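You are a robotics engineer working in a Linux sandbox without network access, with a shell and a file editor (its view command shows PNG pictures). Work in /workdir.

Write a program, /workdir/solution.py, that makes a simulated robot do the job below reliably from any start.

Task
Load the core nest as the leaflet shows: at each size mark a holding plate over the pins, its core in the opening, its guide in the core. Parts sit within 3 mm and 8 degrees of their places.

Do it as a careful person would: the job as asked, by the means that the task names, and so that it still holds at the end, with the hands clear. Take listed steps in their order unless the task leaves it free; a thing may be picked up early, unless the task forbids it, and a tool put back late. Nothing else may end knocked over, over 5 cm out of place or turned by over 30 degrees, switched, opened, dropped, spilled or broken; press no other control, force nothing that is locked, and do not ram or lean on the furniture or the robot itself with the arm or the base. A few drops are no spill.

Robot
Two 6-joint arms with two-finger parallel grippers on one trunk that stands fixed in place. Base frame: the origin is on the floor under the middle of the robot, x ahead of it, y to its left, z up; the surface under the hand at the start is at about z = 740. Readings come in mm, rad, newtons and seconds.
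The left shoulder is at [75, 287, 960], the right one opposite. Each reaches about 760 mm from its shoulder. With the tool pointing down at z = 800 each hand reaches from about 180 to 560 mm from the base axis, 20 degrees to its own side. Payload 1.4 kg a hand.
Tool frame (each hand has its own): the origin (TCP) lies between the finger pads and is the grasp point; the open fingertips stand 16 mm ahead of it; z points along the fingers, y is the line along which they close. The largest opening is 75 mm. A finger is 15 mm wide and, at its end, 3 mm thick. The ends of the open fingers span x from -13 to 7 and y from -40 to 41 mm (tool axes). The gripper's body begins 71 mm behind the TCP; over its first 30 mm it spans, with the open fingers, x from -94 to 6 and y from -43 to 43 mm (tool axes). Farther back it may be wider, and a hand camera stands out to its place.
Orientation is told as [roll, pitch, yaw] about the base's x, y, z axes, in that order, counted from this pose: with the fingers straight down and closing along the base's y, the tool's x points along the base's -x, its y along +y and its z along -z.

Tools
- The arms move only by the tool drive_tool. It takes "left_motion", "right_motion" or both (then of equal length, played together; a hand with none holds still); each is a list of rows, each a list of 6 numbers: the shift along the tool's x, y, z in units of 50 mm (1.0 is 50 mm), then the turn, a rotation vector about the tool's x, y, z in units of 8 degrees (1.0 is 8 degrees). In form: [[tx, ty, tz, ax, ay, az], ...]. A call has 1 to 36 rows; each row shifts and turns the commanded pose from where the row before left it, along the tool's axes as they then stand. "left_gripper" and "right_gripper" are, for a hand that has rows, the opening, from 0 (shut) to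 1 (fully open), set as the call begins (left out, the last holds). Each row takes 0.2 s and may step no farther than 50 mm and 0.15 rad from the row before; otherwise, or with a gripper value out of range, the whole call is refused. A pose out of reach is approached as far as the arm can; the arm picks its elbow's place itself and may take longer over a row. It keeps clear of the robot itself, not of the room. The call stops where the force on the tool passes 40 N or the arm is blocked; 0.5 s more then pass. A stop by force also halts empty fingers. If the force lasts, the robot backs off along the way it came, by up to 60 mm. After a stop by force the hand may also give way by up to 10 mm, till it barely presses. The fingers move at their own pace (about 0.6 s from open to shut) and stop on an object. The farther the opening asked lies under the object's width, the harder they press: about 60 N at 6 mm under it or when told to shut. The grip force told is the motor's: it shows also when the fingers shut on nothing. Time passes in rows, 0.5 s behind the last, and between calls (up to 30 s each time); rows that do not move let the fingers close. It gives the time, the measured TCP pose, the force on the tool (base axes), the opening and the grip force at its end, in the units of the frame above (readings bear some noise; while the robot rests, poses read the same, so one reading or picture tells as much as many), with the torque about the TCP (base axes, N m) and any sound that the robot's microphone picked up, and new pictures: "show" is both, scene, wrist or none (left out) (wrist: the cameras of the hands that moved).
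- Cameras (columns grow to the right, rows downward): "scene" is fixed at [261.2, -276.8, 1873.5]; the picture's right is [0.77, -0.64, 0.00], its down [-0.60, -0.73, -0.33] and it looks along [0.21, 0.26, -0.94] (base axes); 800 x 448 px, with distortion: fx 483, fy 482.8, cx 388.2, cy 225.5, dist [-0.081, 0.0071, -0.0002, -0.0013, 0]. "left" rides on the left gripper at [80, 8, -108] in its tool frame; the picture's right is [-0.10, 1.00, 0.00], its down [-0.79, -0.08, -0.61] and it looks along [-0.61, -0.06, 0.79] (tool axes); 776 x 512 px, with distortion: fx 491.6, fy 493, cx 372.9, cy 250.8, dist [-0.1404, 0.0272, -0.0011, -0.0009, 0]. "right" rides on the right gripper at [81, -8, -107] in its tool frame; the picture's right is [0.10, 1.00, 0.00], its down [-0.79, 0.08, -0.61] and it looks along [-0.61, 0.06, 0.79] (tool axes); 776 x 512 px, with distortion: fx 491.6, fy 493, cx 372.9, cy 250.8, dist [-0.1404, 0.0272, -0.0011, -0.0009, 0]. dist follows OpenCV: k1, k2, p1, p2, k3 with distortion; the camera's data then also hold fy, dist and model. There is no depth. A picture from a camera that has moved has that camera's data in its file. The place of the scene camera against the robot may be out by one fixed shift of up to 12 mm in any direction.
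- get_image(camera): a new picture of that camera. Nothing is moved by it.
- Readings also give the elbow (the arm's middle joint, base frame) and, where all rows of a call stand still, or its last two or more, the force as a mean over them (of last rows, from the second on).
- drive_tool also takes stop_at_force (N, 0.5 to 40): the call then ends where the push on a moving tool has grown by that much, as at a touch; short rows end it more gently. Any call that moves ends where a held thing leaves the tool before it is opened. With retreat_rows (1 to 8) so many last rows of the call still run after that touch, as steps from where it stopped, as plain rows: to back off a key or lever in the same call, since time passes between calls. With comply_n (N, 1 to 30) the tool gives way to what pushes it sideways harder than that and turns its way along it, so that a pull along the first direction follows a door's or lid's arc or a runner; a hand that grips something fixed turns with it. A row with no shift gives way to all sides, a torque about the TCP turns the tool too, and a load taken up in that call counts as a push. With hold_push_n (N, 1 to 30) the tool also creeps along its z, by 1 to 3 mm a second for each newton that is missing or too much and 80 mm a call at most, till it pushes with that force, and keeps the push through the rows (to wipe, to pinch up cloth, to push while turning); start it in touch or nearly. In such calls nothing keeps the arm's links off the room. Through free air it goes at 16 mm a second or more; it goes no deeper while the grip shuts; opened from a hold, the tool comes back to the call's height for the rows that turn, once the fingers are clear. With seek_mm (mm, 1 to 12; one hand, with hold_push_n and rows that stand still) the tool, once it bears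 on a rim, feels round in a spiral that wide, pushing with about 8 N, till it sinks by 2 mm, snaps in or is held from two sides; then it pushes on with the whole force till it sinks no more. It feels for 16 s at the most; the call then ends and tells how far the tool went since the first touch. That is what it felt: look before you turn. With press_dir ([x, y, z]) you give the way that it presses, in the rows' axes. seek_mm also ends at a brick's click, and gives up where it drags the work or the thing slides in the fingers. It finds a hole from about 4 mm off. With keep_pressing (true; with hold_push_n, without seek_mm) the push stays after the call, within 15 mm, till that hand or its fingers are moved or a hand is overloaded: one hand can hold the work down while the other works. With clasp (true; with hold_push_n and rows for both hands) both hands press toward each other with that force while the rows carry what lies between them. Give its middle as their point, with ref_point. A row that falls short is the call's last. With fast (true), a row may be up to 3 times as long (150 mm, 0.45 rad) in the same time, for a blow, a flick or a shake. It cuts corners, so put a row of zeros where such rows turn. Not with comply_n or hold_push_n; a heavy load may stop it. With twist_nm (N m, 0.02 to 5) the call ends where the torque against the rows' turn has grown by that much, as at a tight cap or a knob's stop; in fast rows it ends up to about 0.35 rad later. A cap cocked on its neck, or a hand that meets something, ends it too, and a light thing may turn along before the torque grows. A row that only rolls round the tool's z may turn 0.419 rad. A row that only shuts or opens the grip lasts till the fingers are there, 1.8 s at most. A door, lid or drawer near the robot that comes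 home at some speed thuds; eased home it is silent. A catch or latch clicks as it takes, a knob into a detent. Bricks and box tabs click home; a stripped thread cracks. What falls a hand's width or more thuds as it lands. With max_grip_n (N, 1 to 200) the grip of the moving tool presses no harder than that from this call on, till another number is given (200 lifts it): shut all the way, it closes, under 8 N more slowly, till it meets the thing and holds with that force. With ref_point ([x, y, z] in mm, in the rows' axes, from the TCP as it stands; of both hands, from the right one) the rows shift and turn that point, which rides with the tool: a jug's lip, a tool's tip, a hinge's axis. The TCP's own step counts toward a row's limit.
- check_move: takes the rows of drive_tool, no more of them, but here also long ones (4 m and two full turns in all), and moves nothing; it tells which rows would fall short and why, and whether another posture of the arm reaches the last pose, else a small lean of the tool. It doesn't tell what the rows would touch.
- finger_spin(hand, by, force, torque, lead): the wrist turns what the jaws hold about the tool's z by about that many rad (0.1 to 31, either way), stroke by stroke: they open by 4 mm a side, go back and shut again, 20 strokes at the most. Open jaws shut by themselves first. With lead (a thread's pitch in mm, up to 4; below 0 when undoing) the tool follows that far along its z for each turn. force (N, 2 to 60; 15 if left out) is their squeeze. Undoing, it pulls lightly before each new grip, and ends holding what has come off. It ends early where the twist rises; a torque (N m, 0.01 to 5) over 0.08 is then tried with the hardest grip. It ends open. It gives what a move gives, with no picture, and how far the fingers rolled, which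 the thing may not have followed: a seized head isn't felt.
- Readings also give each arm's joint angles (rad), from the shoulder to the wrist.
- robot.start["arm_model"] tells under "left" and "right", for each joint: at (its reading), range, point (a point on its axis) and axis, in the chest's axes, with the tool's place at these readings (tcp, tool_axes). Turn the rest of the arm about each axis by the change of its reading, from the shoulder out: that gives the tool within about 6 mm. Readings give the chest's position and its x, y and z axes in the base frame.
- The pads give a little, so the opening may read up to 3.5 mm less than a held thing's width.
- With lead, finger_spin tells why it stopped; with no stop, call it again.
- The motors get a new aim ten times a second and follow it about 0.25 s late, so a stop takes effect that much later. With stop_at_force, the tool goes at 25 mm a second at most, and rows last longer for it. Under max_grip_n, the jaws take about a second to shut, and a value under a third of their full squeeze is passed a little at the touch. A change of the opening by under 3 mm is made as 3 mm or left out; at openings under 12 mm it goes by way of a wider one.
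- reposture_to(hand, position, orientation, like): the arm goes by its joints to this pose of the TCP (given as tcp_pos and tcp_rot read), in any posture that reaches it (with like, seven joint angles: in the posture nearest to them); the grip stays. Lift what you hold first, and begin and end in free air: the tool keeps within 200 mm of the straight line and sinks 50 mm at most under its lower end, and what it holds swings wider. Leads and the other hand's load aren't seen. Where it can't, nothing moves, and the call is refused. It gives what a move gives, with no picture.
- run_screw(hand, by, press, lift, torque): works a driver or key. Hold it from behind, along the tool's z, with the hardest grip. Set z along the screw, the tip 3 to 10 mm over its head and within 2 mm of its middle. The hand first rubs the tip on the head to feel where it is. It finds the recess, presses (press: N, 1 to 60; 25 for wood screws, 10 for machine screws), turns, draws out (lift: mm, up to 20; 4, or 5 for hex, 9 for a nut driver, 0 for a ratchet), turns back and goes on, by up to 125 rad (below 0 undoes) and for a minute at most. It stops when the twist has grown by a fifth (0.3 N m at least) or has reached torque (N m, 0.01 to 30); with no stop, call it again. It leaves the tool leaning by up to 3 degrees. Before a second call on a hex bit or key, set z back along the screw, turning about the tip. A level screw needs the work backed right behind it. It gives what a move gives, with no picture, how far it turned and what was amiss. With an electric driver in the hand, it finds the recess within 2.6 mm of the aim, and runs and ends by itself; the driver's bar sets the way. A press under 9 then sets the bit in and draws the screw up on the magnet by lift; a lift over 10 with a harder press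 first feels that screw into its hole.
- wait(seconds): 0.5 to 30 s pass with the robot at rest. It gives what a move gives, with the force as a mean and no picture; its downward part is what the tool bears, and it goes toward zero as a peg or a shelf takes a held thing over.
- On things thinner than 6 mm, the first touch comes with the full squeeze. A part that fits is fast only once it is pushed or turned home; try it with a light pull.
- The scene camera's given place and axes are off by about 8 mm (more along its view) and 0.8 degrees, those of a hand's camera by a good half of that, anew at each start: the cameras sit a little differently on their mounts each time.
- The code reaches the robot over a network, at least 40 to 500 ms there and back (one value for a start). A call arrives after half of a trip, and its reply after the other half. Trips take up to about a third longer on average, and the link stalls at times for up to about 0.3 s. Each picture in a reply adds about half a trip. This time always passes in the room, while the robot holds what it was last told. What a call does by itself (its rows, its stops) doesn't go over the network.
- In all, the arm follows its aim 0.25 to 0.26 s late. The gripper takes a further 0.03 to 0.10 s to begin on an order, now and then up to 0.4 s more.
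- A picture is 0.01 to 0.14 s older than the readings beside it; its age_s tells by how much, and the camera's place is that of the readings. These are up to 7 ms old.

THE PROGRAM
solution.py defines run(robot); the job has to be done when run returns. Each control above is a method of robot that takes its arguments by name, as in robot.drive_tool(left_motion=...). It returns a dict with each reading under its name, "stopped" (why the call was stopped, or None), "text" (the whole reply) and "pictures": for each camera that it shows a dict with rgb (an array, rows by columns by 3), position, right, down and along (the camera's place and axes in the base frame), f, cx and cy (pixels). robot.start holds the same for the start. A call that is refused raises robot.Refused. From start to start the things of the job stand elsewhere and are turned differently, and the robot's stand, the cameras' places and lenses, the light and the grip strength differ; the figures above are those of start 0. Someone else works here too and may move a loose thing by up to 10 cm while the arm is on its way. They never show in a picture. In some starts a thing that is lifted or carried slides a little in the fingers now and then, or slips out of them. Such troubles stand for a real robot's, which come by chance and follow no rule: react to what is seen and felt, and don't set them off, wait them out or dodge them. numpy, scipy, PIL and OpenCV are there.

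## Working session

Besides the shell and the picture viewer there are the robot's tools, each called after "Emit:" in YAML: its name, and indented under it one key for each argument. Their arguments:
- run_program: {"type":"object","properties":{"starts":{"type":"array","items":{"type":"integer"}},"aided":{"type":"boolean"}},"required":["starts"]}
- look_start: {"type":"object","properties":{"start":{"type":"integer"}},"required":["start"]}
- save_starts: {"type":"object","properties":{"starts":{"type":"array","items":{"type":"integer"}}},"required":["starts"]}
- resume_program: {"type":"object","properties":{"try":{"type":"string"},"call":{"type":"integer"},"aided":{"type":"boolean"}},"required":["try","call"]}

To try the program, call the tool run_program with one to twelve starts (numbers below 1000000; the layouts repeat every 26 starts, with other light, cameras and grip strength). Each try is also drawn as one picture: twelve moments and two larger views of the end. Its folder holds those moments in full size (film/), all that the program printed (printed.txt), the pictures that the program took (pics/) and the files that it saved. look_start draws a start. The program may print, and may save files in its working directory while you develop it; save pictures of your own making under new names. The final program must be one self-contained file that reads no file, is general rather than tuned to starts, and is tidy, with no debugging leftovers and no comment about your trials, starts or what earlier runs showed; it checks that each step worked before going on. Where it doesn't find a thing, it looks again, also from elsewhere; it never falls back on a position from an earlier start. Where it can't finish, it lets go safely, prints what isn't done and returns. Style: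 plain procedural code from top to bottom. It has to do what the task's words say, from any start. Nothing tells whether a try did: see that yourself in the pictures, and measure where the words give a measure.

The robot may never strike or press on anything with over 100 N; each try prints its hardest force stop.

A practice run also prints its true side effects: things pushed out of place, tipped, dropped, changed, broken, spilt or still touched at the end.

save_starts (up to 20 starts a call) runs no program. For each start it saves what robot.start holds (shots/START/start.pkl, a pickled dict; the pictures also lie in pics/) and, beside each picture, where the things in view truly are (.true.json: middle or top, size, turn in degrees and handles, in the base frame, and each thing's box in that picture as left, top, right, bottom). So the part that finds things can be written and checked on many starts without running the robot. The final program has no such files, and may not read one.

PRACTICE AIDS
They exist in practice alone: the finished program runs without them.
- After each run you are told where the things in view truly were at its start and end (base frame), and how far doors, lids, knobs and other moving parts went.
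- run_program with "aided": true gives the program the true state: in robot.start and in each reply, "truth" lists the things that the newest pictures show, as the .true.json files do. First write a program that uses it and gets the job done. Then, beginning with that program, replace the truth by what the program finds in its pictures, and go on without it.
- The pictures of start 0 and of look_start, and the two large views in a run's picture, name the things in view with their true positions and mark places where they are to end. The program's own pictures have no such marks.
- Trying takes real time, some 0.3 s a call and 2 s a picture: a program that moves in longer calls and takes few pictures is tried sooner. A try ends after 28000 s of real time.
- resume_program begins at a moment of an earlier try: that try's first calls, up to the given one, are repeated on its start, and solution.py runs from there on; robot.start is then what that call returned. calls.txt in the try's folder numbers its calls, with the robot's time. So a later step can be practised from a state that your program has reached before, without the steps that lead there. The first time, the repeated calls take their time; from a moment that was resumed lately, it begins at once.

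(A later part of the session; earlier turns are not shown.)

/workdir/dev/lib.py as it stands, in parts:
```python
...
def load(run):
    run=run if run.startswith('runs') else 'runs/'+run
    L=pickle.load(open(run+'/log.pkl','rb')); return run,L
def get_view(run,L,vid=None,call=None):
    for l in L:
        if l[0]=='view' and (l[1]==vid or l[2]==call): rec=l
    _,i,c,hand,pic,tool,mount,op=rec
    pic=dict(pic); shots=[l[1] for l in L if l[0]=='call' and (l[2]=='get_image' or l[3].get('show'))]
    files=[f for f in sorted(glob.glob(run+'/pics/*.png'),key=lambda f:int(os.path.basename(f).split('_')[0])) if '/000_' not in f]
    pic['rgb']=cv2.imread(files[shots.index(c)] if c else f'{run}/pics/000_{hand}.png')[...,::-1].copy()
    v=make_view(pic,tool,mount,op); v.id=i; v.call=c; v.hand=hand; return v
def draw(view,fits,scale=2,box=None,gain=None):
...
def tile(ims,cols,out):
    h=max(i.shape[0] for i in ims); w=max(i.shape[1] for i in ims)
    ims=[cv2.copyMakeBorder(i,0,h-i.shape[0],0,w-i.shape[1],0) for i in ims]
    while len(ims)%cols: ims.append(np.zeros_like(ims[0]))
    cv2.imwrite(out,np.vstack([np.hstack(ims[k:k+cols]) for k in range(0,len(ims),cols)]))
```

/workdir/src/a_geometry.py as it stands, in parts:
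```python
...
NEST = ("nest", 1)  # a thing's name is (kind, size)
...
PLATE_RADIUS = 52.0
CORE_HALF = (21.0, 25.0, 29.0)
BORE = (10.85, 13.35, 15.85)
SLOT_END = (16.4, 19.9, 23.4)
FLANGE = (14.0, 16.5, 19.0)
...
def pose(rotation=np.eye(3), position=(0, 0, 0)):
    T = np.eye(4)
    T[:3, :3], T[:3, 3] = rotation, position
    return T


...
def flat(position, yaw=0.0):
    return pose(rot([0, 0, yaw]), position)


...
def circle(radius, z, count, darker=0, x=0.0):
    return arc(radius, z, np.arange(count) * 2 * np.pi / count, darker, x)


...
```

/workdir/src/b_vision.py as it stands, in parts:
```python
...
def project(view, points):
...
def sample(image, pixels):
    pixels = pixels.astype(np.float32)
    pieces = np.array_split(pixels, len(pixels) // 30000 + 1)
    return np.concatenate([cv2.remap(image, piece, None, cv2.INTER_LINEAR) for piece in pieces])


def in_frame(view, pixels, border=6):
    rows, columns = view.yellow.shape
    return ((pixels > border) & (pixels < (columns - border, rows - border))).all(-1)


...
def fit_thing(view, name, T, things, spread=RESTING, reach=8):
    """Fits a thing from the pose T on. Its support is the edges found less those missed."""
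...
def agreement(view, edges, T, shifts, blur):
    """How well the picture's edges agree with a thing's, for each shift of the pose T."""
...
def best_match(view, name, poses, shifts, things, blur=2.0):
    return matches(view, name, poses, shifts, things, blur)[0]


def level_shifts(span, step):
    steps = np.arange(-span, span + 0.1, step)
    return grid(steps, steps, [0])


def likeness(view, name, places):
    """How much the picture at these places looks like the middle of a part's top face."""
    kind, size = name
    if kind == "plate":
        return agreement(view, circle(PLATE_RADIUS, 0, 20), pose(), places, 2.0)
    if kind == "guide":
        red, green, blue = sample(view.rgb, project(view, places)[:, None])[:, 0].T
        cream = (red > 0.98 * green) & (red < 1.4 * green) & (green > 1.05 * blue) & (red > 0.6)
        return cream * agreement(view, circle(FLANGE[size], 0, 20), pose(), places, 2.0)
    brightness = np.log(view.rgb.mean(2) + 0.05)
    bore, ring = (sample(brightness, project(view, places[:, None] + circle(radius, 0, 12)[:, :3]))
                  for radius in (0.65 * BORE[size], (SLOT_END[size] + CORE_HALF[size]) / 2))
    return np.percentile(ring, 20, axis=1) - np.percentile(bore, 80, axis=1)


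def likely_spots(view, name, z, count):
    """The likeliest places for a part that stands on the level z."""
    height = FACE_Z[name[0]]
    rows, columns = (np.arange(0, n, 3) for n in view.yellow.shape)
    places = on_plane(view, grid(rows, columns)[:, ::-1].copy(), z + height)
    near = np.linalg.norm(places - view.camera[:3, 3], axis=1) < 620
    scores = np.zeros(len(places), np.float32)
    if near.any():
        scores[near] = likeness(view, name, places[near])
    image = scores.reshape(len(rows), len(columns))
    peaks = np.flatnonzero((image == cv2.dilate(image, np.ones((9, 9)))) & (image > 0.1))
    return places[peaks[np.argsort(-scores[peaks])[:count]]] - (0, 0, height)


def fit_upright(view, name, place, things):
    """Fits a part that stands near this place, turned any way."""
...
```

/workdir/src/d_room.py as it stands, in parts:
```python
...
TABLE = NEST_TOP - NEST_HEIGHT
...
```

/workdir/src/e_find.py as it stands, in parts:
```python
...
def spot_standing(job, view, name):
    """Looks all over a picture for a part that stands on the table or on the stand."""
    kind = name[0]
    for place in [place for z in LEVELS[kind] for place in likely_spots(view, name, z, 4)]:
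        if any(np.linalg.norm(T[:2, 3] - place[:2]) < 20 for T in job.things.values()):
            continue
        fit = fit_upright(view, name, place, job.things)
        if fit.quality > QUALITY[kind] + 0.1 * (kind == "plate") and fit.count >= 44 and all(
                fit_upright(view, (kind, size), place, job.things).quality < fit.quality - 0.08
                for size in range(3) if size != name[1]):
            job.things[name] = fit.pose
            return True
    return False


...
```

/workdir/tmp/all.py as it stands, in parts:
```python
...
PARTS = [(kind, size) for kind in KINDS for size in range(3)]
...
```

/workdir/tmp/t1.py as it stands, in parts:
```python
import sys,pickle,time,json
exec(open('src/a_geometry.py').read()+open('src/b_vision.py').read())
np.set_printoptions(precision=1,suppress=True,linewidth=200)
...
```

```bash
cd /workdir; head -24 runs/032_start233/notes.txt | cut -c1-170; cat > tmp/g1.py <<'E'
exec(open('/workdir/dev/lib.py').read())
np.set_printoptions(precision=2)
run,L=load('032_start233')
G={0:(411,-468),1:(363,-219),2:(376,-308)}
ims=[]
for l in [l for l in L if l[0]=='view' and 52<l[2]<110]:
    v=get_view(run,L,vid=l[1])
    for s,(x,y) in G.items():
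        n=('guide',s); P=np.array([x,y,TABLE])
        if not in_frame(v,project(v,P+(0,0,24)),30): continue
        T=best_match(v,n,[flat(P)],level_shifts(24,2),{}); f=fit_thing(v,n,T,{})
        top=f.pose[:3,3]+(0,0,24)
        S=likely_spots(v,n,TABLE,4); d=np.linalg.norm(S-f.pose[:3,3],axis=1) if len(S) else []
        print(v.call,v.hand,s,'q %.2f/%d'%(f.quality,f.count),'rgb',sample(v.rgb,project(v,top[None])[:,None])[0,0],'like',likeness(v,n,top[None]),'spots',np.round(d),'others',['%.2f'%fit_upright(v,('guide',k),f.pose[:3,3],{}).quality for k in range(3)])
    if len(ims)<4: ims.append(draw(v,[],1))
tile(ims,2,'tmp/a.png')
E
OMP_NUM_THREADS=1 python3 tmp/g1.py
```

```text
[4 6s] fingers left [  79.    10.9 -101.2] 0.38
[4 6s] fingers left [  79.    10.9 -101. ] 0.72
[8 12s] fingers right [  91.1   -7.5 -116.2] 0.35
[8 12s] fingers right [  86.1   -9.4 -108.4] 0.64
[26 51s] waited 2
[33 63s] waited 2
[33 63s] calibrated left 6 worst 2.5 rms [0.4 0.4 0.8] errors [6.2 2.7 1.6] [-2.2  0.1  0.6  1.5  1.3 -0.3 -0.3 -1.8] [-0.4 -2.6 -0.7] nest [500.1 -42.3]
[52 107s] calibrated right 6 worst 1.3 rms [0.4 0.3 0.3] errors [-4.9  2.5  1.8] [-1.4  0.1  0.1  0.6  3.4 -0.5 -0.   2.5] [-0.7  2.3 -1.7] nest [500.1 -42.3]
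[55 114s] spotted ('core', 0) [ 441.  -409.8  742.8] yaw 61.7 tilt 0.1 q 0.99/135
[55 114s] spotted ('core', 1) [ 500.  -320.7  742.2] yaw 79.3 tilt 0.5 q 0.99/144
[61 124s] spotted ('core', 2) [ 687.3 -331.6  741. ] yaw 53.0 tilt 0.2 q 1.00/62
[65 130s] waited 2
[69 136s] waited 2
[69 136s] spotted ('guide', 0) [ 824.5 -175.2  739.4] yaw 0.0 tilt 0.3 q 0.56/126
[121 234s] waited 2
[125 240s] waited 2
[144 279s] waited 2
[148 285s] waited 2
[189 358s] waited 2
[210 395s] SURVEY MISSED [('guide', 1), ('guide', 2)]
[213 399s] spotted ('plate', 0) [470.4 269.1 767.2] yaw 99.3 tilt 0.6 q 0.91/160
[213 399s] spotted ('plate', 1) [492.9 422.4 768.7] yaw 57.6 tilt 0.6 q 0.93/169
[213 399s] spotted ('plate', 2) [592.9 350.5 768.5] yaw 115.2 tilt 0.4 q 0.96/91
[213 399s] PLAN ('plate', 0) ('left', 0, True, array([505. ,  83.6])) 0.0s
55 right 0 q 0.78/80 rgb [0.87 0.94 0.84] like [0.] spots [247. 516. 536.] others ['0.78', '0.36', '0.27']
58 right 0 q 0.79/85 rgb [1.02 1.08 0.97] like [0.] spots [303. 249. 273. 349.] others ['0.80', '0.33', '0.24']
58 right 1 q 0.72/82 rgb [1.36 1.46 1.34] like [0.] spots [475. 544. 524. 589.] others ['0.45', '0.73', '0.37']
58 right 2 q 0.76/86 rgb [1.38 1.43 1.31] like [0.] spots [393. 458. 435. 504.] others ['0.28', '0.44', '0.76']
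65 right 0 q 0.88/88 rgb [0.96 1.02 0.91] like [0.] spots [] others ['0.89', '0.38', '0.28']
65 right 1 q 0.85/81 rgb [1.37 1.43 1.31] like [0.] spots [] others ['0.42', '0.84', '0.36']
65 right 2 q 0.89/87 rgb [1.3  1.35 1.22] like [0.] spots [] others ['0.37', '0.38', '0.89']
72 right 0 q 0.76/41 rgb [1.16 1.22 1.11] like [0.] spots [418. 250. 284. 301.] others ['0.75', '0.38', '0.32']
75 right 0 q 0.86/78 rgb [1.18 1.26 1.15] like [0.] spots [417. 288. 298. 376.] others ['0.88', '0.38', '0.31']
81 right 0 q 0.00/0 rgb [0.45 0.48 0.49] like [0.] spots [280. 293. 361. 231.] others ['0.00', '0.00', '0.00']
81 right 1 q 0.78/86 rgb [1.42 1.48 1.36] like [0.] spots [522. 534. 601. 475.] others ['0.44', '0.78', '0.37']
81 right 2 q 0.92/84 rgb [1.28 1.36 1.24] like [0.] spots [433. 511. 519. 391.] others ['0.40', '0.44', '0.92']
87 right 0 q 0.86/90 rgb [1.14 1.21 1.11] like [0.] spots [] others ['0.87', '0.39', '0.29']
87 right 1 q 0.00/3 rgb [0.57 0.6  0.63] like [-0.] spots [] others ['0.00', '0.00', '0.00']
87 right 2 q 0.90/86 rgb [1.33 1.38 1.25] like [0.] spots [] others ['0.31', '0.48', '0.90']
93 right 1 q 0.84/86 rgb [1.56 1.62 1.5 ] like [0.] spots [] others ['0.35', '0.85', '0.38']
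93 right 2 q 0.87/61 rgb [1.11 1.17 1.05] like [0.] spots [] others ['0.35', '0.23', '0.89']
96 right 0 q 0.74/87 rgb [1.17 1.23 1.13] like [0.] spots [357.] others ['0.72', '0.32', '0.25']
96 right 2 q 0.88/86 rgb [1.29 1.36 1.25] like [0.] spots [520. 535. 574.] others ['0.34', '0.37', '0.90']
```

View /workdir/tmp/a.png

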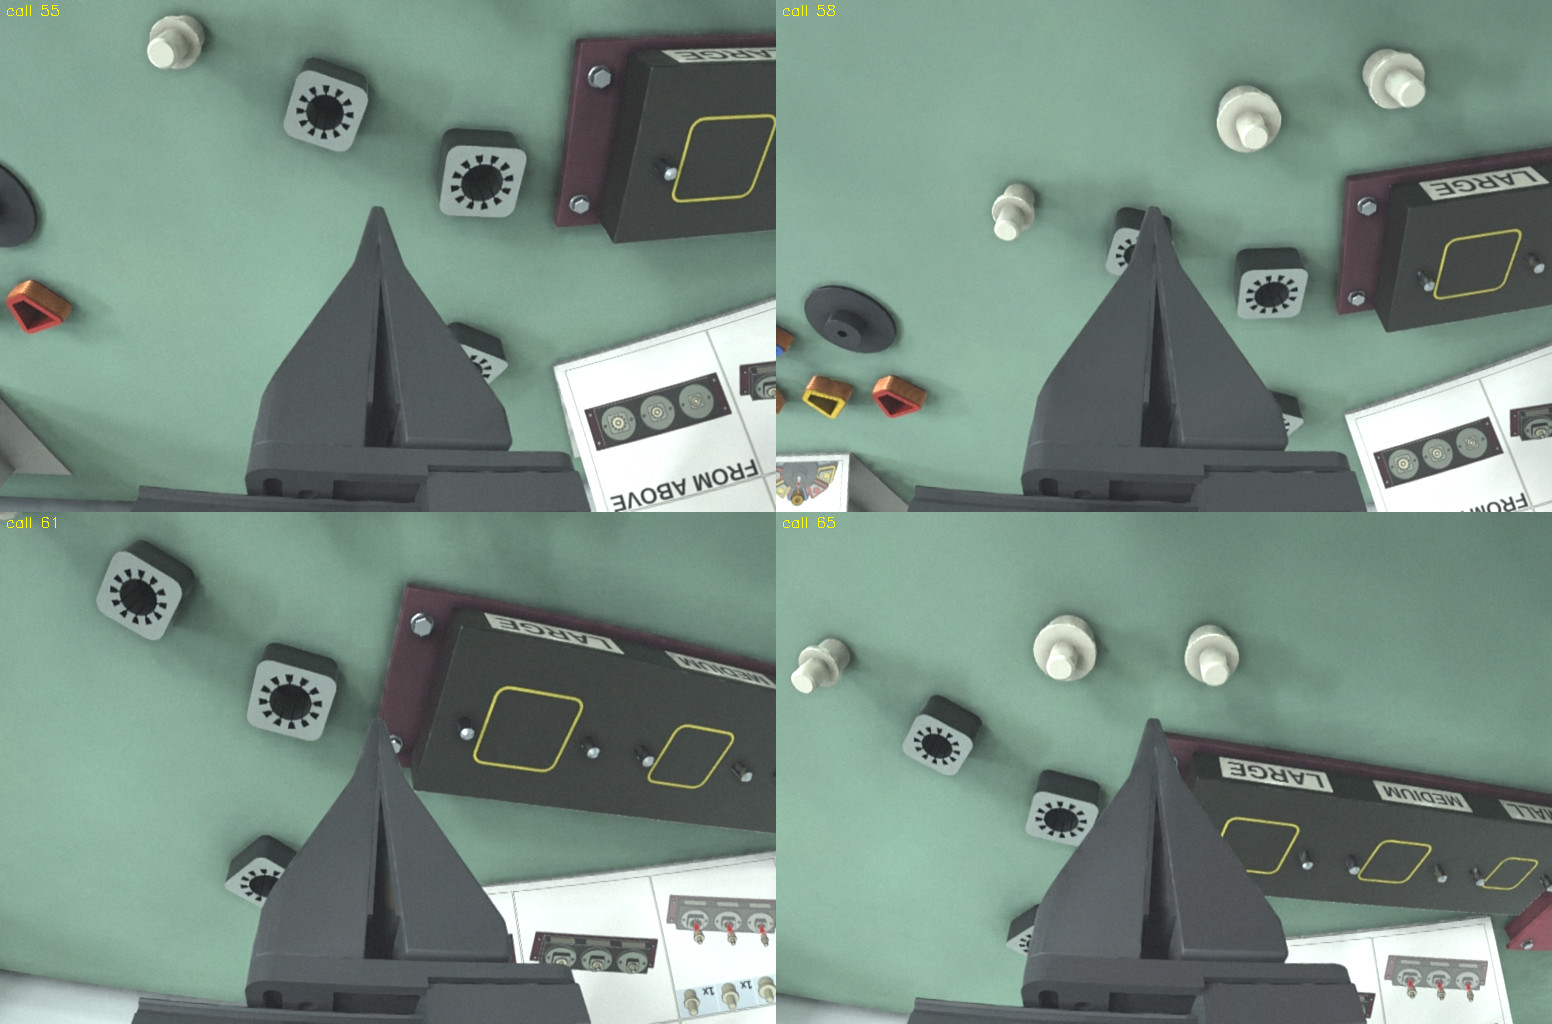

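```bash
cd /workdir && cp -r src old/src_032 && python3 - <<'E'
p='src/b_vision.py'; s=open(p).read()
old=s[s.index('def likeness('):s.index('def likely_spots(')]
new='''def likeness(view, name, places):
    """How much the picture at these places looks like the middle of a part's top face."""
    def ring(image, radius, percentile):
        pixels = project(view, places[:, None] + circle(radius, 0, 12)[:, :3])
        return np.log(np.percentile(sample(image, pixels), percentile, axis=1) + 0.05)

    kind, size = name
    if kind == "plate":
        return agreement(view, circle(PLATE_RADIUS, 0, 20), pose(), places, 2.0)
    if kind == "guide":  # in red, it is brighter than the table around it
        red = view.rgb[..., 0].copy()
        bright = ring(red, 0.75 * FLANGE[size], 30) - ring(red, 1.8 * FLANGE[size], 50) > 0.08
        return bright * agreement(view, circle(FLANGE[size], 0, 20), pose(), places, 2.0)
    grey = view.rgb.mean(2)
    return (ring(grey, (SLOT_END[size] + CORE_HALF[size]) / 2, 20)
            - ring(grey, 0.65 * BORE[size], 80))


'''
open(p,'w').write(s.replace(old,new))
E
cat > tmp/g2.py <<'E'
exec(open('/workdir/dev/lib.py').read())
import re
np.set_printoptions(precision=2)
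new=likeness
src=open('old/src_032/b_vision.py').read(); exec(src[src.index('def likeness('):src.index('def likely_spots(')]); old=likeness
for run in sys.argv[1:]:
    if not os.path.exists(run+'/log.pkl'): continue
    run,L=load(run); N=open(run+'/notes.txt').read()
    try: c0=int(re.search(r'\[(\d+) \S+ calibrated right',N).group(1)); c1=int(re.search(r"\[(\d+) \S+ spotted \('plate",N).group(1))
    except: continue
    G={}
    for m in re.finditer(r"\[(\d+) \S+ spotted \('(\w+)', (\d)\) \[(.*?)\]",N):
        if int(m.group(1))<c1 and m.group(2)=='guide': G[m.group(2),int(m.group(3))]=np.array(m.group(4).split(),float)
    if '032_start233' in run: G={('guide',0):(391,-487,741),('guide',1):(350,-236,741),('guide',2):(360,-325,741)}
    for l in [l for l in L if l[0]=='view' and c0<l[2]<c1][:4]:
        v=get_view(run,L,vid=l[1])
        for n,P in G.items():
            P=np.array(P,float)
            if not in_frame(v,project(v,P+(0,0,24)),25): continue
            T=best_match(v,n,[flat(P)],level_shifts(12,2),{}); f=fit_thing(v,n,T,{})
            if f.quality<0.6 or f.count<60: continue
            R=[]
            for likeness in (old,new):
                S=likely_spots(v,n,TABLE,8); d=np.linalg.norm((S-f.pose[:3,3])[:,:2],axis=1) if len(S) else np.array([99])
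                R.append(np.argmax(d<6) if d.min()<6 else 9)
            top=f.pose[:3,3]+(0,0,24); red=v.rgb[...,0].copy()
            rg=lambda r,p: np.log(np.percentile(sample(red,project(v,(top+circle(r,0,12)[:,:3])[None])),p)+.05)
            print(run[5:],v.call,n[1],'q %.2f/%d'%(f.quality,f.count),'ranks',*R,'contrast %.2f'%(rg(.75*FLANGE[n[1]],30)-rg(1.8*FLANGE[n[1]],50)),flush=True)
E
(OMP_NUM_THREADS=1 python3 tmp/g2.py runs/02[035]_* runs/032_* > tmp/g2a.txt 2>&1 & OMP_NUM_THREADS=1 python3 tmp/g2.py runs/02[167]_* runs/019_* > tmp/g2b.txt 2>&1; wait); cat tmp/g2[ab].txt | wc -l; cat tmp/g2[ab].txt | awk '{print $7,$8}' | sort | uniq -c; cat tmp/g2[ab].txt | sort -k10 -n | head -8; cat tmp/g2[ab].txt | awk '$8>1'
```

```text
461
    309 0 0
      1 0 1
     14 1 0
     52 1 1
      6 1 2
      6 2 1
     18 2 2
      2 2 3
      2 2 9
      2 3 1
      5 3 2
      2 3 3
      1 3 4
      1 4 0
      1 4 2
      4 4 3
      1 5 1
      1 6 2
      1 7 0
     20 9 0
      4 9 1
      4 9 2
      4 9 9
019_start8 37 0 q 0.89/90 ranks 2 9 contrast -0.13
026_start137 65 0 q 0.90/88 ranks 2 9 contrast -0.05
027_start163 64 0 q 0.77/88 ranks 2 3 contrast -0.02
027_start155 66 0 q 0.91/88 ranks 2 2 contrast -0.01
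020_start27 37 0 q 0.86/90 ranks 1 2 contrast 0.01
020_start33 37 0 q 0.85/86 ranks 2 2 contrast 0.03
032_start233 65 0 q 0.88/88 ranks 9 2 contrast 0.03
019_start1 37 0 q 0.88/90 ranks 1 2 contrast 0.04
020_start26 37 0 q 0.92/90 ranks 2 2 contrast 0.17
020_start26 41 0 q 0.86/87 ranks 4 2 contrast 0.24
020_start27 37 0 q 0.86/90 ranks 1 2 contrast 0.01
020_start33 37 0 q 0.85/86 ranks 2 2 contrast 0.03
020_start46 37 0 q 0.82/84 ranks 2 2 contrast 0.19
023_start52 43 0 q 0.92/90 ranks 3 2 contrast 0.11
023_start56 37 0 q 0.75/81 ranks 1 2 contrast 0.36
023_start56 41 0 q 0.88/88 ranks 3 2 contrast 0.28
023_start57 37 0 q 0.85/81 ranks 2 2 contrast 0.41
023_start57 43 0 q 0.78/90 ranks 2 2 contrast 0.31
023_start59 43 0 q 0.83/88 ranks 1 2 contrast 0.13
023_start65 39 0 q 0.79/70 ranks 3 2 contrast 0.23
023_start67 43 0 q 0.91/82 ranks 2 2 contrast 0.31
023_start72 39 0 q 0.75/83 ranks 3 2 contrast 0.28
025_start86 57 0 q 0.83/88 ranks 3 2 contrast 0.12
025_start94 59 0 q 0.91/90 ranks 2 2 contrast 0.13
032_start212 54 0 q 0.81/81 ranks 9 9 contrast 0.37
032_start212 60 0 q 0.81/88 ranks 2 2 contrast 0.27
032_start216 59 0 q 0.86/87 ranks 1 2 contrast 0.08
032_start229 59 1 q 0.85/93 ranks 2 3 contrast 0.33
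032_start233 58 0 q 0.79/85 ranks 9 2 contrast 0.12
032_start233 65 0 q 0.88/88 ranks 9 2 contrast 0.03
032_start234 62 0 q 0.82/90 ranks 4 3 contrast 0.13
021_start46 37 0 q 0.79/84 ranks 3 3 contrast 0.21
021_start47 37 0 q 0.87/67 ranks 9 9 contrast 0.49
026_start128 65 0 q 0.83/83 ranks 2 2 contrast 0.52
026_start129 59 0 q 0.73/86 ranks 9 2 contrast 0.18
026_start129 65 0 q 0.85/88 ranks 6 2 contrast 0.11
026_start130 61 0 q 0.89/74 ranks 4 3 contrast 0.16
026_start130 67 0 q 0.88/90 ranks 2 2 contrast 0.13
026_start134 54 0 q 0.71/82 ranks 2 2 contrast 0.33
026_start134 60 0 q 0.82/87 ranks 2 2 contrast 0.24
026_start137 59 0 q 0.80/85 ranks 2 2 contrast 0.20
026_start137 65 0 q 0.90/88 ranks 2 9 contrast -0.05
026_start143 58 0 q 0.88/86 ranks 2 2 contrast 0.37
026_start145 63 0 q 0.78/79 ranks 9 9 contrast 0.32
026_start145 69 0 q 0.77/81 ranks 9 2 contrast 0.14
027_start155 66 0 q 0.91/88 ranks 2 2 contrast -0.01
027_start156 65 0 q 0.91/90 ranks 1 2 contrast 0.07
027_start157 57 0 q 0.80/88 ranks 4 3 contrast 0.25
027_start163 64 0 q 0.77/88 ranks 2 3 contrast -0.02
027_start164 56 0 q 0.86/88 ranks 3 4 contrast 0.04
027_start168 65 2 q 0.89/90 ranks 9 9 contrast 0.42
027_start169 74 0 q 0.88/78 ranks 2 2 contrast 0.35
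027_start181 58 0 q 0.72/87 ranks 3 3 contrast 0.14
027_start181 64 0 q 0.83/88 ranks 2 2 contrast 0.07
019_start1 37 0 q 0.88/90 ranks 1 2 contrast 0.04
019_start25 37 0 q 0.80/88 ranks 2 2 contrast 0.08
019_start3 41 0 q 0.84/80 ranks 4 3 contrast 0.38
019_start8 37 0 q 0.89/90 ranks 2 9 contrast -0.13
```

```bash
cd /workdir && for k in plate core guide; do echo $k; grep -h "spotted ('$k'" runs/02[5-9]*/notes.txt runs/03*/notes.txt | sed -E 's/.*q ([0-9.]+)\/([0-9]+)/\1 \2/' | sort -n | head -24 | tr '\n' ';'; echo;  grep -h "spotted ('$k'" runs/02[5-9]*/notes.txt runs/03*/notes.txt | wc -l; done
```

```text
plate
0.86 155;0.90 105;0.90 157;0.91 148;0.91 160;0.92 138;0.92 159;0.92 159;0.92 77;0.92 97;0.93 155;0.93 160;0.93 165;0.93 165;0.93 166;0.93 167;0.93 168;0.93 169;0.93 72;0.93 73;0.94 101;0.94 138;0.94 138;0.94 140;
176
core
0.87 85;0.88 120;0.88 129;0.88 69;0.88 85;0.89 104;0.89 110;0.89 116;0.90 119;0.90 125;0.90 126;0.90 135;0.90 145;0.90 145;0.90 145;0.91 114;0.91 118;0.91 129;0.91 132;0.92 118;0.92 119;0.92 119;0.92 120;0.92 123;
236
guide
0.53 66;0.56 126;0.58 60;0.64 76;0.65 86;0.68 76;0.69 45;0.71 86;0.72 58;0.72 58;0.72 69;0.72 80;0.72 82;0.73 78;0.73 81;0.73 84;0.74 81;0.74 82;0.75 76;0.75 80;0.75 80;0.75 81;0.75 84;0.75 84;
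176
```

```bash
cd /workdir && python3 - <<'E'
p='src/b_vision.py'; s=open(p).read()
old=s[s.index('    if kind == "guide":  # in red'):s.index('    grey = view.rgb.mean(2)')]
new='''    if kind == "guide":  # it is brighter and redder than the table around it
        warmth = view.rgb[..., 0] ** 2 / (view.rgb[..., 1] + 0.05)
        stands_out = ring(warmth, 0.75 * FLANGE[size], 50) - ring(warmth, 2 * FLANGE[size], 40) > 0.12
        return stands_out * agreement(view, circle(FLANGE[size], 0, 20), pose(), places, 2.0)
'''
open(p,'w').write(s.replace(old,new))
E
sed -i 's/red=v.rgb\[...,0\].copy()/red=v.rgb[...,0]**2\/(v.rgb[...,1]+.05)/; s/rg(.75\*FLANGE\[n\[1\]\],30)-rg(1.8\*FLANGE\[n\[1\]\],50)/rg(.75*FLANGE[n[1]],50)-rg(2*FLANGE[n[1]],40)/' tmp/g2.py
(OMP_NUM_THREADS=1 python3 tmp/g2.py runs/02[035]_* runs/032_* > tmp/g2a.txt 2>&1 & OMP_NUM_THREADS=1 python3 tmp/g2.py runs/02[167]_* runs/019_* > tmp/g2b.txt 2>&1; wait); cat tmp/g2[ab].txt | wc -l; cat tmp/g2[ab].txt | awk '{print $8}' | sort | uniq -c; cat tmp/g2[ab].txt | sort -k10 -n | head -8; cat tmp/g2[ab].txt | awk '$8>2'; grep -A3 "spotted ('guide'.*q 0.[56]" runs/02[5-9]*/notes.txt runs/03*/notes.txt | grep "q 0.[56]" | grep spotted | cut -c1-140
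```

```text
461
    293 0
     62 1
     48 2
     23 3
     18 4
      4 5
      6 6
      1 7
      6 9
019_start8 37 0 q 0.89/90 ranks 2 2 contrast 0.29
032_start233 65 0 q 0.88/88 ranks 9 2 contrast 0.40
020_start27 37 0 q 0.86/90 ranks 1 1 contrast 0.42
026_start137 65 0 q 0.90/88 ranks 2 2 contrast 0.43
032_start234 62 0 q 0.82/90 ranks 4 9 contrast 0.43
019_start1 37 0 q 0.88/90 ranks 1 1 contrast 0.44
027_start155 66 0 q 0.91/88 ranks 2 2 contrast 0.45
027_start156 65 0 q 0.91/90 ranks 1 1 contrast 0.45
020_start26 37 0 q 0.92/90 ranks 2 3 contrast 0.46
020_start26 41 0 q 0.86/87 ranks 4 6 contrast 0.58
020_start27 41 2 q 0.82/62 ranks 1 3 contrast 3.15
020_start30 41 0 q 0.90/88 ranks 0 3 contrast 0.69
020_start31 41 0 q 0.72/88 ranks 1 6 contrast 0.56
020_start33 37 0 q 0.85/86 ranks 2 3 contrast 0.51
023_start56 37 0 q 0.75/81 ranks 1 3 contrast 0.64
023_start56 39 0 q 0.77/61 ranks 5 4 contrast 0.73
023_start57 37 0 q 0.85/81 ranks 2 3 contrast 0.60
023_start59 39 0 q 0.80/86 ranks 9 4 contrast 0.49
023_start63 42 1 q 0.83/89 ranks 1 3 contrast 0.66
023_start65 39 0 q 0.79/70 ranks 3 5 contrast 0.70
023_start72 39 0 q 0.75/83 ranks 3 4 contrast 0.55
023_start73 39 1 q 0.85/93 ranks 1 4 contrast 0.54
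025_start79 54 0 q 0.80/86 ranks 9 3 contrast 0.56
025_start79 57 0 q 0.67/88 ranks 1 3 contrast 0.48
025_start86 57 0 q 0.83/88 ranks 3 4 contrast 0.49
025_start94 59 0 q 0.91/90 ranks 2 4 contrast 0.49
032_start209 54 0 q 0.86/85 ranks 3 4 contrast 0.55
032_start209 57 0 q 0.83/88 ranks 1 3 contrast 0.50
032_start212 54 0 q 0.81/81 ranks 9 9 contrast 0.62
032_start215 57 0 q 0.76/86 ranks 2 5 contrast 0.57
032_start216 59 0 q 0.86/87 ranks 1 3 contrast 0.47
032_start219 56 1 q 0.88/89 ranks 1 3 contrast 0.69
032_start229 56 1 q 0.87/89 ranks 1 3 contrast 0.61
032_start229 59 0 q 0.77/86 ranks 1 3 contrast 0.66
032_start229 59 1 q 0.85/93 ranks 2 5 contrast 0.53
032_start233 58 0 q 0.79/85 ranks 9 4 contrast 0.49
032_start234 53 0 q 0.89/85 ranks 0 3 contrast 0.52
032_start234 62 0 q 0.82/90 ranks 4 9 contrast 0.43
021_start30 41 0 q 0.84/88 ranks 1 4 contrast 0.66
021_start31 41 0 q 0.72/88 ranks 1 6 contrast 0.52
021_start39 41 0 q 0.74/85 ranks 0 4 contrast 0.55
021_start40 41 0 q 0.84/88 ranks 3 4 contrast 0.75
021_start46 37 0 q 0.79/84 ranks 3 4 contrast 0.51
021_start47 37 0 q 0.87/67 ranks 9 9 contrast 0.71
026_start127 57 0 q 0.82/87 ranks 2 3 contrast 0.72
026_start129 59 0 q 0.73/86 ranks 9 7 contrast 0.53
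026_start130 61 0 q 0.89/74 ranks 4 6 contrast 0.57
026_start130 67 0 q 0.88/90 ranks 2 3 contrast 0.47
026_start134 54 0 q 0.71/82 ranks 2 3 contrast 0.60
026_start135 58 0 q 0.64/61 ranks 1 3 contrast 0.72
026_start137 59 0 q 0.80/85 ranks 2 3 contrast 0.50
026_start143 58 0 q 0.88/86 ranks 2 4 contrast 0.67
026_start145 63 0 q 0.78/79 ranks 9 9 contrast 0.56
026_start145 69 0 q 0.77/81 ranks 9 9 contrast 0.55
027_start157 54 0 q 0.71/86 ranks 2 4 contrast 0.54
027_start157 57 0 q 0.80/88 ranks 4 6 contrast 0.56
027_start163 58 0 q 0.70/86 ranks 1 4 contrast 0.55
027_start164 56 0 q 0.86/88 ranks 3 4 contrast 0.46
027_start168 65 2 q 0.89/90 ranks 9 9 contrast 0.66
027_start169 74 0 q 0.88/78 ranks 2 3 contrast 0.72
027_start181 58 0 q 0.72/87 ranks 3 5 contrast 0.54
019_start10 41 1 q 0.79/87 ranks 1 3 contrast 0.69
019_start16 41 2 q 0.84/90 ranks 1 3 contrast 0.70
019_start18 41 2 q 0.81/86 ranks 0 4 contrast 0.57
019_start3 37 0 q 0.76/92 ranks 4 4 contrast 0.46
019_start3 41 0 q 0.84/80 ranks 4 6 contrast 0.68
runs/025_start80/notes.txt:[57 110s] spotted ('guide', 0) [ 305.2 -433.   741.7] yaw 0.0 tilt 0.4 q 0.68/76
runs/026_start136/notes.txt:[59 109s] spotted ('guide', 0) [ 324.6 -401.6  741.9] yaw 0.0 tilt 0.2 q 0.64/76
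runs/027_start157/notes.txt:[57 111s] spotted ('guide', 2) [ 390.9 -247.6  740.2] yaw 0.0 tilt 0.4 q 0.65/86
runs/027_start159/notes.txt:[77 154s] spotted ('guide', 0) [ 708.9 -166.2  740.5] yaw 0.0 tilt 0.1 q 0.58/60
runs/031_start186/notes.txt:[55 128s] spotted ('guide', 1) [ 400.6 -279.6  740.6] yaw 0.0 tilt 0.6 q 0.69/45
runs/032_start215/notes.txt:[60 118s] spotted ('guide', 2) [749.8  42.6 739.8] yaw -0.0 tilt 0.2 q 0.53/66
runs/032_start233/notes.txt:[69 136s] spotted ('guide', 0) [ 824.5 -175.2  739.4] yaw 0.0 tilt 0.3 q 0.56/126
```

```bash
cd /workdir && python3 - <<'E'
p='src/b_vision.py'; s=open(p).read()
old=s[s.index('        stands_out = '):s.index('    grey = view.rgb.mean(2)')]
new='''        warmer = ring(warmth, 0.6 * FLANGE[size], 25) - ring(warmth, 2 * FLANGE[size], 50) > 0.15
        return warmer * agreement(view, circle(FLANGE[size], 0, 20), pose(), places, 2.0)
'''
open(p,'w').write(s.replace(old,new))
E
sed -i 's/rg(.75\*FLANGE\[n\[1\]\],50)-rg(2\*FLANGE\[n\[1\]\],40)/rg(.6*FLANGE[n[1]],25)-rg(2*FLANGE[n[1]],50)/' tmp/g2.py
(OMP_NUM_THREADS=1 python3 tmp/g2.py runs/02[035]_* runs/032_* > tmp/g2a.txt 2>&1 & OMP_NUM_THREADS=1 python3 tmp/g2.py runs/02[167]_* runs/019_* > tmp/g2b.txt 2>&1; wait); cat tmp/g2[ab].txt | wc -l; cat tmp/g2[ab].txt | awk '{print $8}' | sort | uniq -c; cat tmp/g2[ab].txt | sort -k10 -n | head -8; cat tmp/g2[ab].txt | awk '$8>4'
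```

```text
461
    327 0
     53 1
     35 2
     12 3
      2 4
      5 5
      1 6
      1 7
     25 9
019_start8 37 0 q 0.89/90 ranks 2 9 contrast -0.07
027_start155 66 0 q 0.91/88 ranks 2 9 contrast -0.02
026_start137 65 0 q 0.90/88 ranks 2 9 contrast 0.00
027_start163 64 0 q 0.77/88 ranks 2 9 contrast -0.00
032_start209 54 0 q 0.86/85 ranks 3 9 contrast 0.01
019_start1 37 0 q 0.88/90 ranks 1 2 contrast 0.02
025_start94 56 0 q 0.81/86 ranks 0 2 contrast 0.02
021_start33 37 0 q 0.81/86 ranks 1 6 contrast 0.03
020_start33 37 0 q 0.85/86 ranks 2 5 contrast 0.04
023_start63 42 0 q 0.86/86 ranks 1 9 contrast 0.05
023_start65 41 0 q 0.79/81 ranks 1 9 contrast 0.12
023_start69 43 0 q 0.68/80 ranks 0 9 contrast 0.10
025_start63 61 0 q 0.84/86 ranks 1 9 contrast 0.04
025_start69 59 0 q 0.77/79 ranks 0 9 contrast 0.12
025_start79 54 0 q 0.80/86 ranks 9 9 contrast 0.04
025_start86 54 0 q 0.84/85 ranks 0 9 contrast 0.04
025_start97 59 0 q 0.83/78 ranks 0 9 contrast 0.18
032_start209 54 0 q 0.86/85 ranks 3 9 contrast 0.01
032_start212 54 0 q 0.81/81 ranks 9 9 contrast 0.31
032_start216 56 0 q 0.93/86 ranks 0 9 contrast 0.06
032_start219 56 0 q 0.94/85 ranks 1 5 contrast 0.04
021_start33 37 0 q 0.81/86 ranks 1 6 contrast 0.03
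021_start46 37 0 q 0.79/84 ranks 3 9 contrast 0.16
021_start47 37 0 q 0.87/67 ranks 9 9 contrast 0.47
026_start137 62 0 q 0.88/85 ranks 0 9 contrast 0.03
026_start137 65 0 q 0.90/88 ranks 2 9 contrast 0.00
026_start145 63 0 q 0.78/79 ranks 9 9 contrast 0.40
026_start145 69 0 q 0.77/81 ranks 9 9 contrast 0.23
027_start155 57 0 q 0.88/80 ranks 0 9 contrast 0.15
027_start155 66 0 q 0.91/88 ranks 2 9 contrast -0.02
027_start157 57 0 q 0.80/88 ranks 4 5 contrast 0.28
027_start163 64 0 q 0.77/88 ranks 2 9 contrast -0.00
027_start164 53 0 q 0.86/85 ranks 0 9 contrast 0.08
027_start164 56 0 q 0.86/88 ranks 3 5 contrast 0.03
027_start168 65 2 q 0.89/90 ranks 9 9 contrast 0.52
027_start181 55 0 q 0.80/80 ranks 0 9 contrast 0.16
019_start16 39 0 q 0.86/87 ranks 0 5 contrast 0.04
019_start19 37 0 q 0.83/83 ranks 9 9 contrast 0.14
019_start3 41 0 q 0.84/80 ranks 4 7 contrast 0.37
019_start8 37 0 q 0.89/90 ranks 2 9 contrast -0.07
```

```bash
cd /workdir && python3 - <<'E'
p='src/b_vision.py'; s=open(p).read()
s=s.replace("ring(warmth, 0.6 * FLANGE[size], 25) - ring(warmth, 2 * FLANGE[size], 50) > 0.15","ring(warmth, 0.75 * FLANGE[size], 50) - ring(warmth, 2 * FLANGE[size], 40) > 0.22")
open(p,'w').write(s)
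p='src/e_find.py'; s=open(p).read()
assert 'likely_spots(view, name, z, 4)' in s and 'QUALITY[kind] + 0.1 * (kind == "plate") and' in s
s=s.replace('likely_spots(view, name, z, 4)','likely_spots(view, name, z, 8)').replace('QUALITY[kind] + 0.1 * (kind == "plate") and','QUALITY[kind] + 0.1 and')
open(p,'w').write(s)
E
sed -n '/^def likeness/,/^def likely_spots/p' src/b_vision.py
cat > tmp/g3.py <<'E'
# replays the first surveys of logged runs through spot_standing
exec(open('/workdir/dev/lib.py').read())
import re
for run in sys.argv[1:]:
    if not os.path.exists(run+'/log.pkl'): continue
    run,L=load(run); N=open(run+'/notes.txt').read()
    try: m=re.search(r'\[(\d+) \S+ calibrated right.*nest \[(.*)\]',N); c0=int(m.group(1)); c1=int(re.search(r"\[(\d+) \S+ PLAN",N).group(1))
    except: continue
    nest=[l[4][NEST] for l in L if l[0]=='fit' and NEST in l[4]][0]
    G={}
    for m in re.finditer(r"\[(\d+) \S+ spotted \('(\w+)', (\d)\) \[(.*?)\]",N):
        if int(m.group(1))<=c1: G[m.group(2),int(m.group(3))]=np.array(m.group(4).split(),float)
    job=SimpleNamespace(things={NEST:nest}); t=time.time(); used=0; odd=[]
    for l in [l for l in L if l[0]=='view' and c0<l[2]<=c1]:
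        miss=[n for n in PARTS if n not in job.things]
        if not miss: break
        v=get_view(run,L,vid=l[1]); used+=1
        for n in miss:
            if (n[0]=='plate')==(v.camera[1,3]<nest[1,3]+100): continue
            if spot_standing(job,v,n) and (n not in G or np.linalg.norm(G[n]-job.things[n][:3,3])>8): odd.append((n,job.things[n][:3,3].round().tolist(),G.get(n)))
    print(run[5:],used,'of',len([l for l in L if l[0]=='view' and c0<l[2]<=c1]),'missing',[n for n in PARTS if n not in job.things],odd,'%.0fs'%(time.time()-t),flush=True)
E
(OMP_NUM_THREADS=1 python3 tmp/g3.py runs/02[35]_* runs/032_* > tmp/g3a.txt 2>&1 & OMP_NUM_THREADS=1 python3 tmp/g3.py runs/02[167]_*  > tmp/g3b.txt 2>&1; wait); cat tmp/g3[ab].txt | wc -l;  grep -v "missing \[\] \[\]" tmp/g3[ab].txt; tail -12 tmp/g3a.txt
```

```text
def likeness(view, name, places):
    """How much the picture at these places looks like the middle of a part's top face."""
    def ring(image, radius, percentile):
        pixels = project(view, places[:, None] + circle(radius, 0, 12)[:, :3])
        return np.log(np.percentile(sample(image, pixels), percentile, axis=1) + 0.05)

    kind, size = name
    if kind == "plate":
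        return agreement(view, circle(PLATE_RADIUS, 0, 20), pose(), places, 2.0)
    if kind == "guide":  # it is brighter and redder than the table around it
        warmth = view.rgb[..., 0] ** 2 / (view.rgb[..., 1] + 0.05)
        warmer = ring(warmth, 0.75 * FLANGE[size], 50) - ring(warmth, 2 * FLANGE[size], 40) > 0.22
        return warmer * agreement(view, circle(FLANGE[size], 0, 20), pose(), places, 2.0)
    grey = view.rgb.mean(2)
    return (ring(grey, (SLOT_END[size] + CORE_HALF[size]) / 2, 20)
            - ring(grey, 0.65 * BORE[size], 80))


def likely_spots(view, name, z, count):
72
tmp/g3a.txt:025_start90 22 of 22 missing [] [(('guide', 2), [527.0, -216.0, 738.0], array([ 535.2, -215.4,  742.1])), (('guide', 0), [375.0, -185.0, 740.0], array([ 383.4, -187.9,  742.7])), (('guide', 1), [286.0, 98.0, 740.0], array([296.8,  94.5, 744. ]))] 5s
tmp/g3a.txt:032_start215 5 of 5 missing [('guide', 2)] [] 5s
tmp/g3a.txt:032_start233 36 of 51 missing [] [(('guide', 0), [389.0, -484.0, 743.0], array([ 824.5, -175.2,  739.4])), (('guide', 1), [351.0, -235.0, 742.0], None), (('guide', 2), [359.0, -324.0, 741.0], None)] 15s
tmp/g3b.txt:021_start31 5 of 5 missing [('guide', 1)] [] 6s
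tmp/g3b.txt:021_start32 21 of 21 missing [('guide', 1)] [(('plate', 0), [462.0, 227.0, 767.0], array([472. , 190.4, 768.1]))] 7s
tmp/g3b.txt:021_start41 7 of 12 missing [] [(('plate', 0), [467.0, 195.0, 766.0], array([ 394.8, -148.2,  747.7]))] 6s
tmp/g3b.txt:021_start43 9 of 9 missing [('guide', 0)] [] 7s
tmp/g3b.txt:027_start159 9 of 9 missing [] [(('guide', 0), [479.0, -498.0, 742.0], array([ 708.9, -166.2,  740.5]))] 4s
032_start209 7 of 7 missing [] [] 6s
032_start212 4 of 4 missing [] [] 4s
032_start215 5 of 5 missing [('guide', 2)] [] 5s
032_start216 4 of 4 missing [] [] 5s
032_start219 7 of 7 missing [] [] 7s
032_start220 4 of 5 missing [] [] 5s
032_start221 5 of 5 missing [] [] 5s
032_start226 11 of 11 missing [] [] 7s
032_start227 5 of 5 missing [] [] 4s
032_start229 8 of 8 missing [] [] 6s
032_start233 36 of 51 missing [] [(('guide', 0), [389.0, -484.0, 743.0], array([ 824.5, -175.2,  739.4])), (('guide', 1), [351.0, -235.0, 742.0], None), (('guide', 2), [359.0, -324.0, 741.0], None)] 15s
032_start234 8 of 8 missing [] [] 6s
```

```bash
cd /workdir && ls && wc -l src/*.py && cat build.sh && ls runs 2>/dev/null | tail -5
```

```text
__pycache__
build.sh
dev
old
pics
runs
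shots
solution.py
src
start0
tmp
  350 src/a_geometry.py
  231 src/b_vision.py
  246 src/c_arm.py
  207 src/d_room.py
  192 src/e_find.py
  129 src/f_plan.py
  131 src/g_skills.py
   98 src/h_job.py
 1584 total
#!/bin/sh
cd /workdir; cat src/*.py dev/debug.py "$@" > solution.py; python3 -m py_compile solution.py
032_start226
032_start227
032_start229
032_start233
032_start234
```

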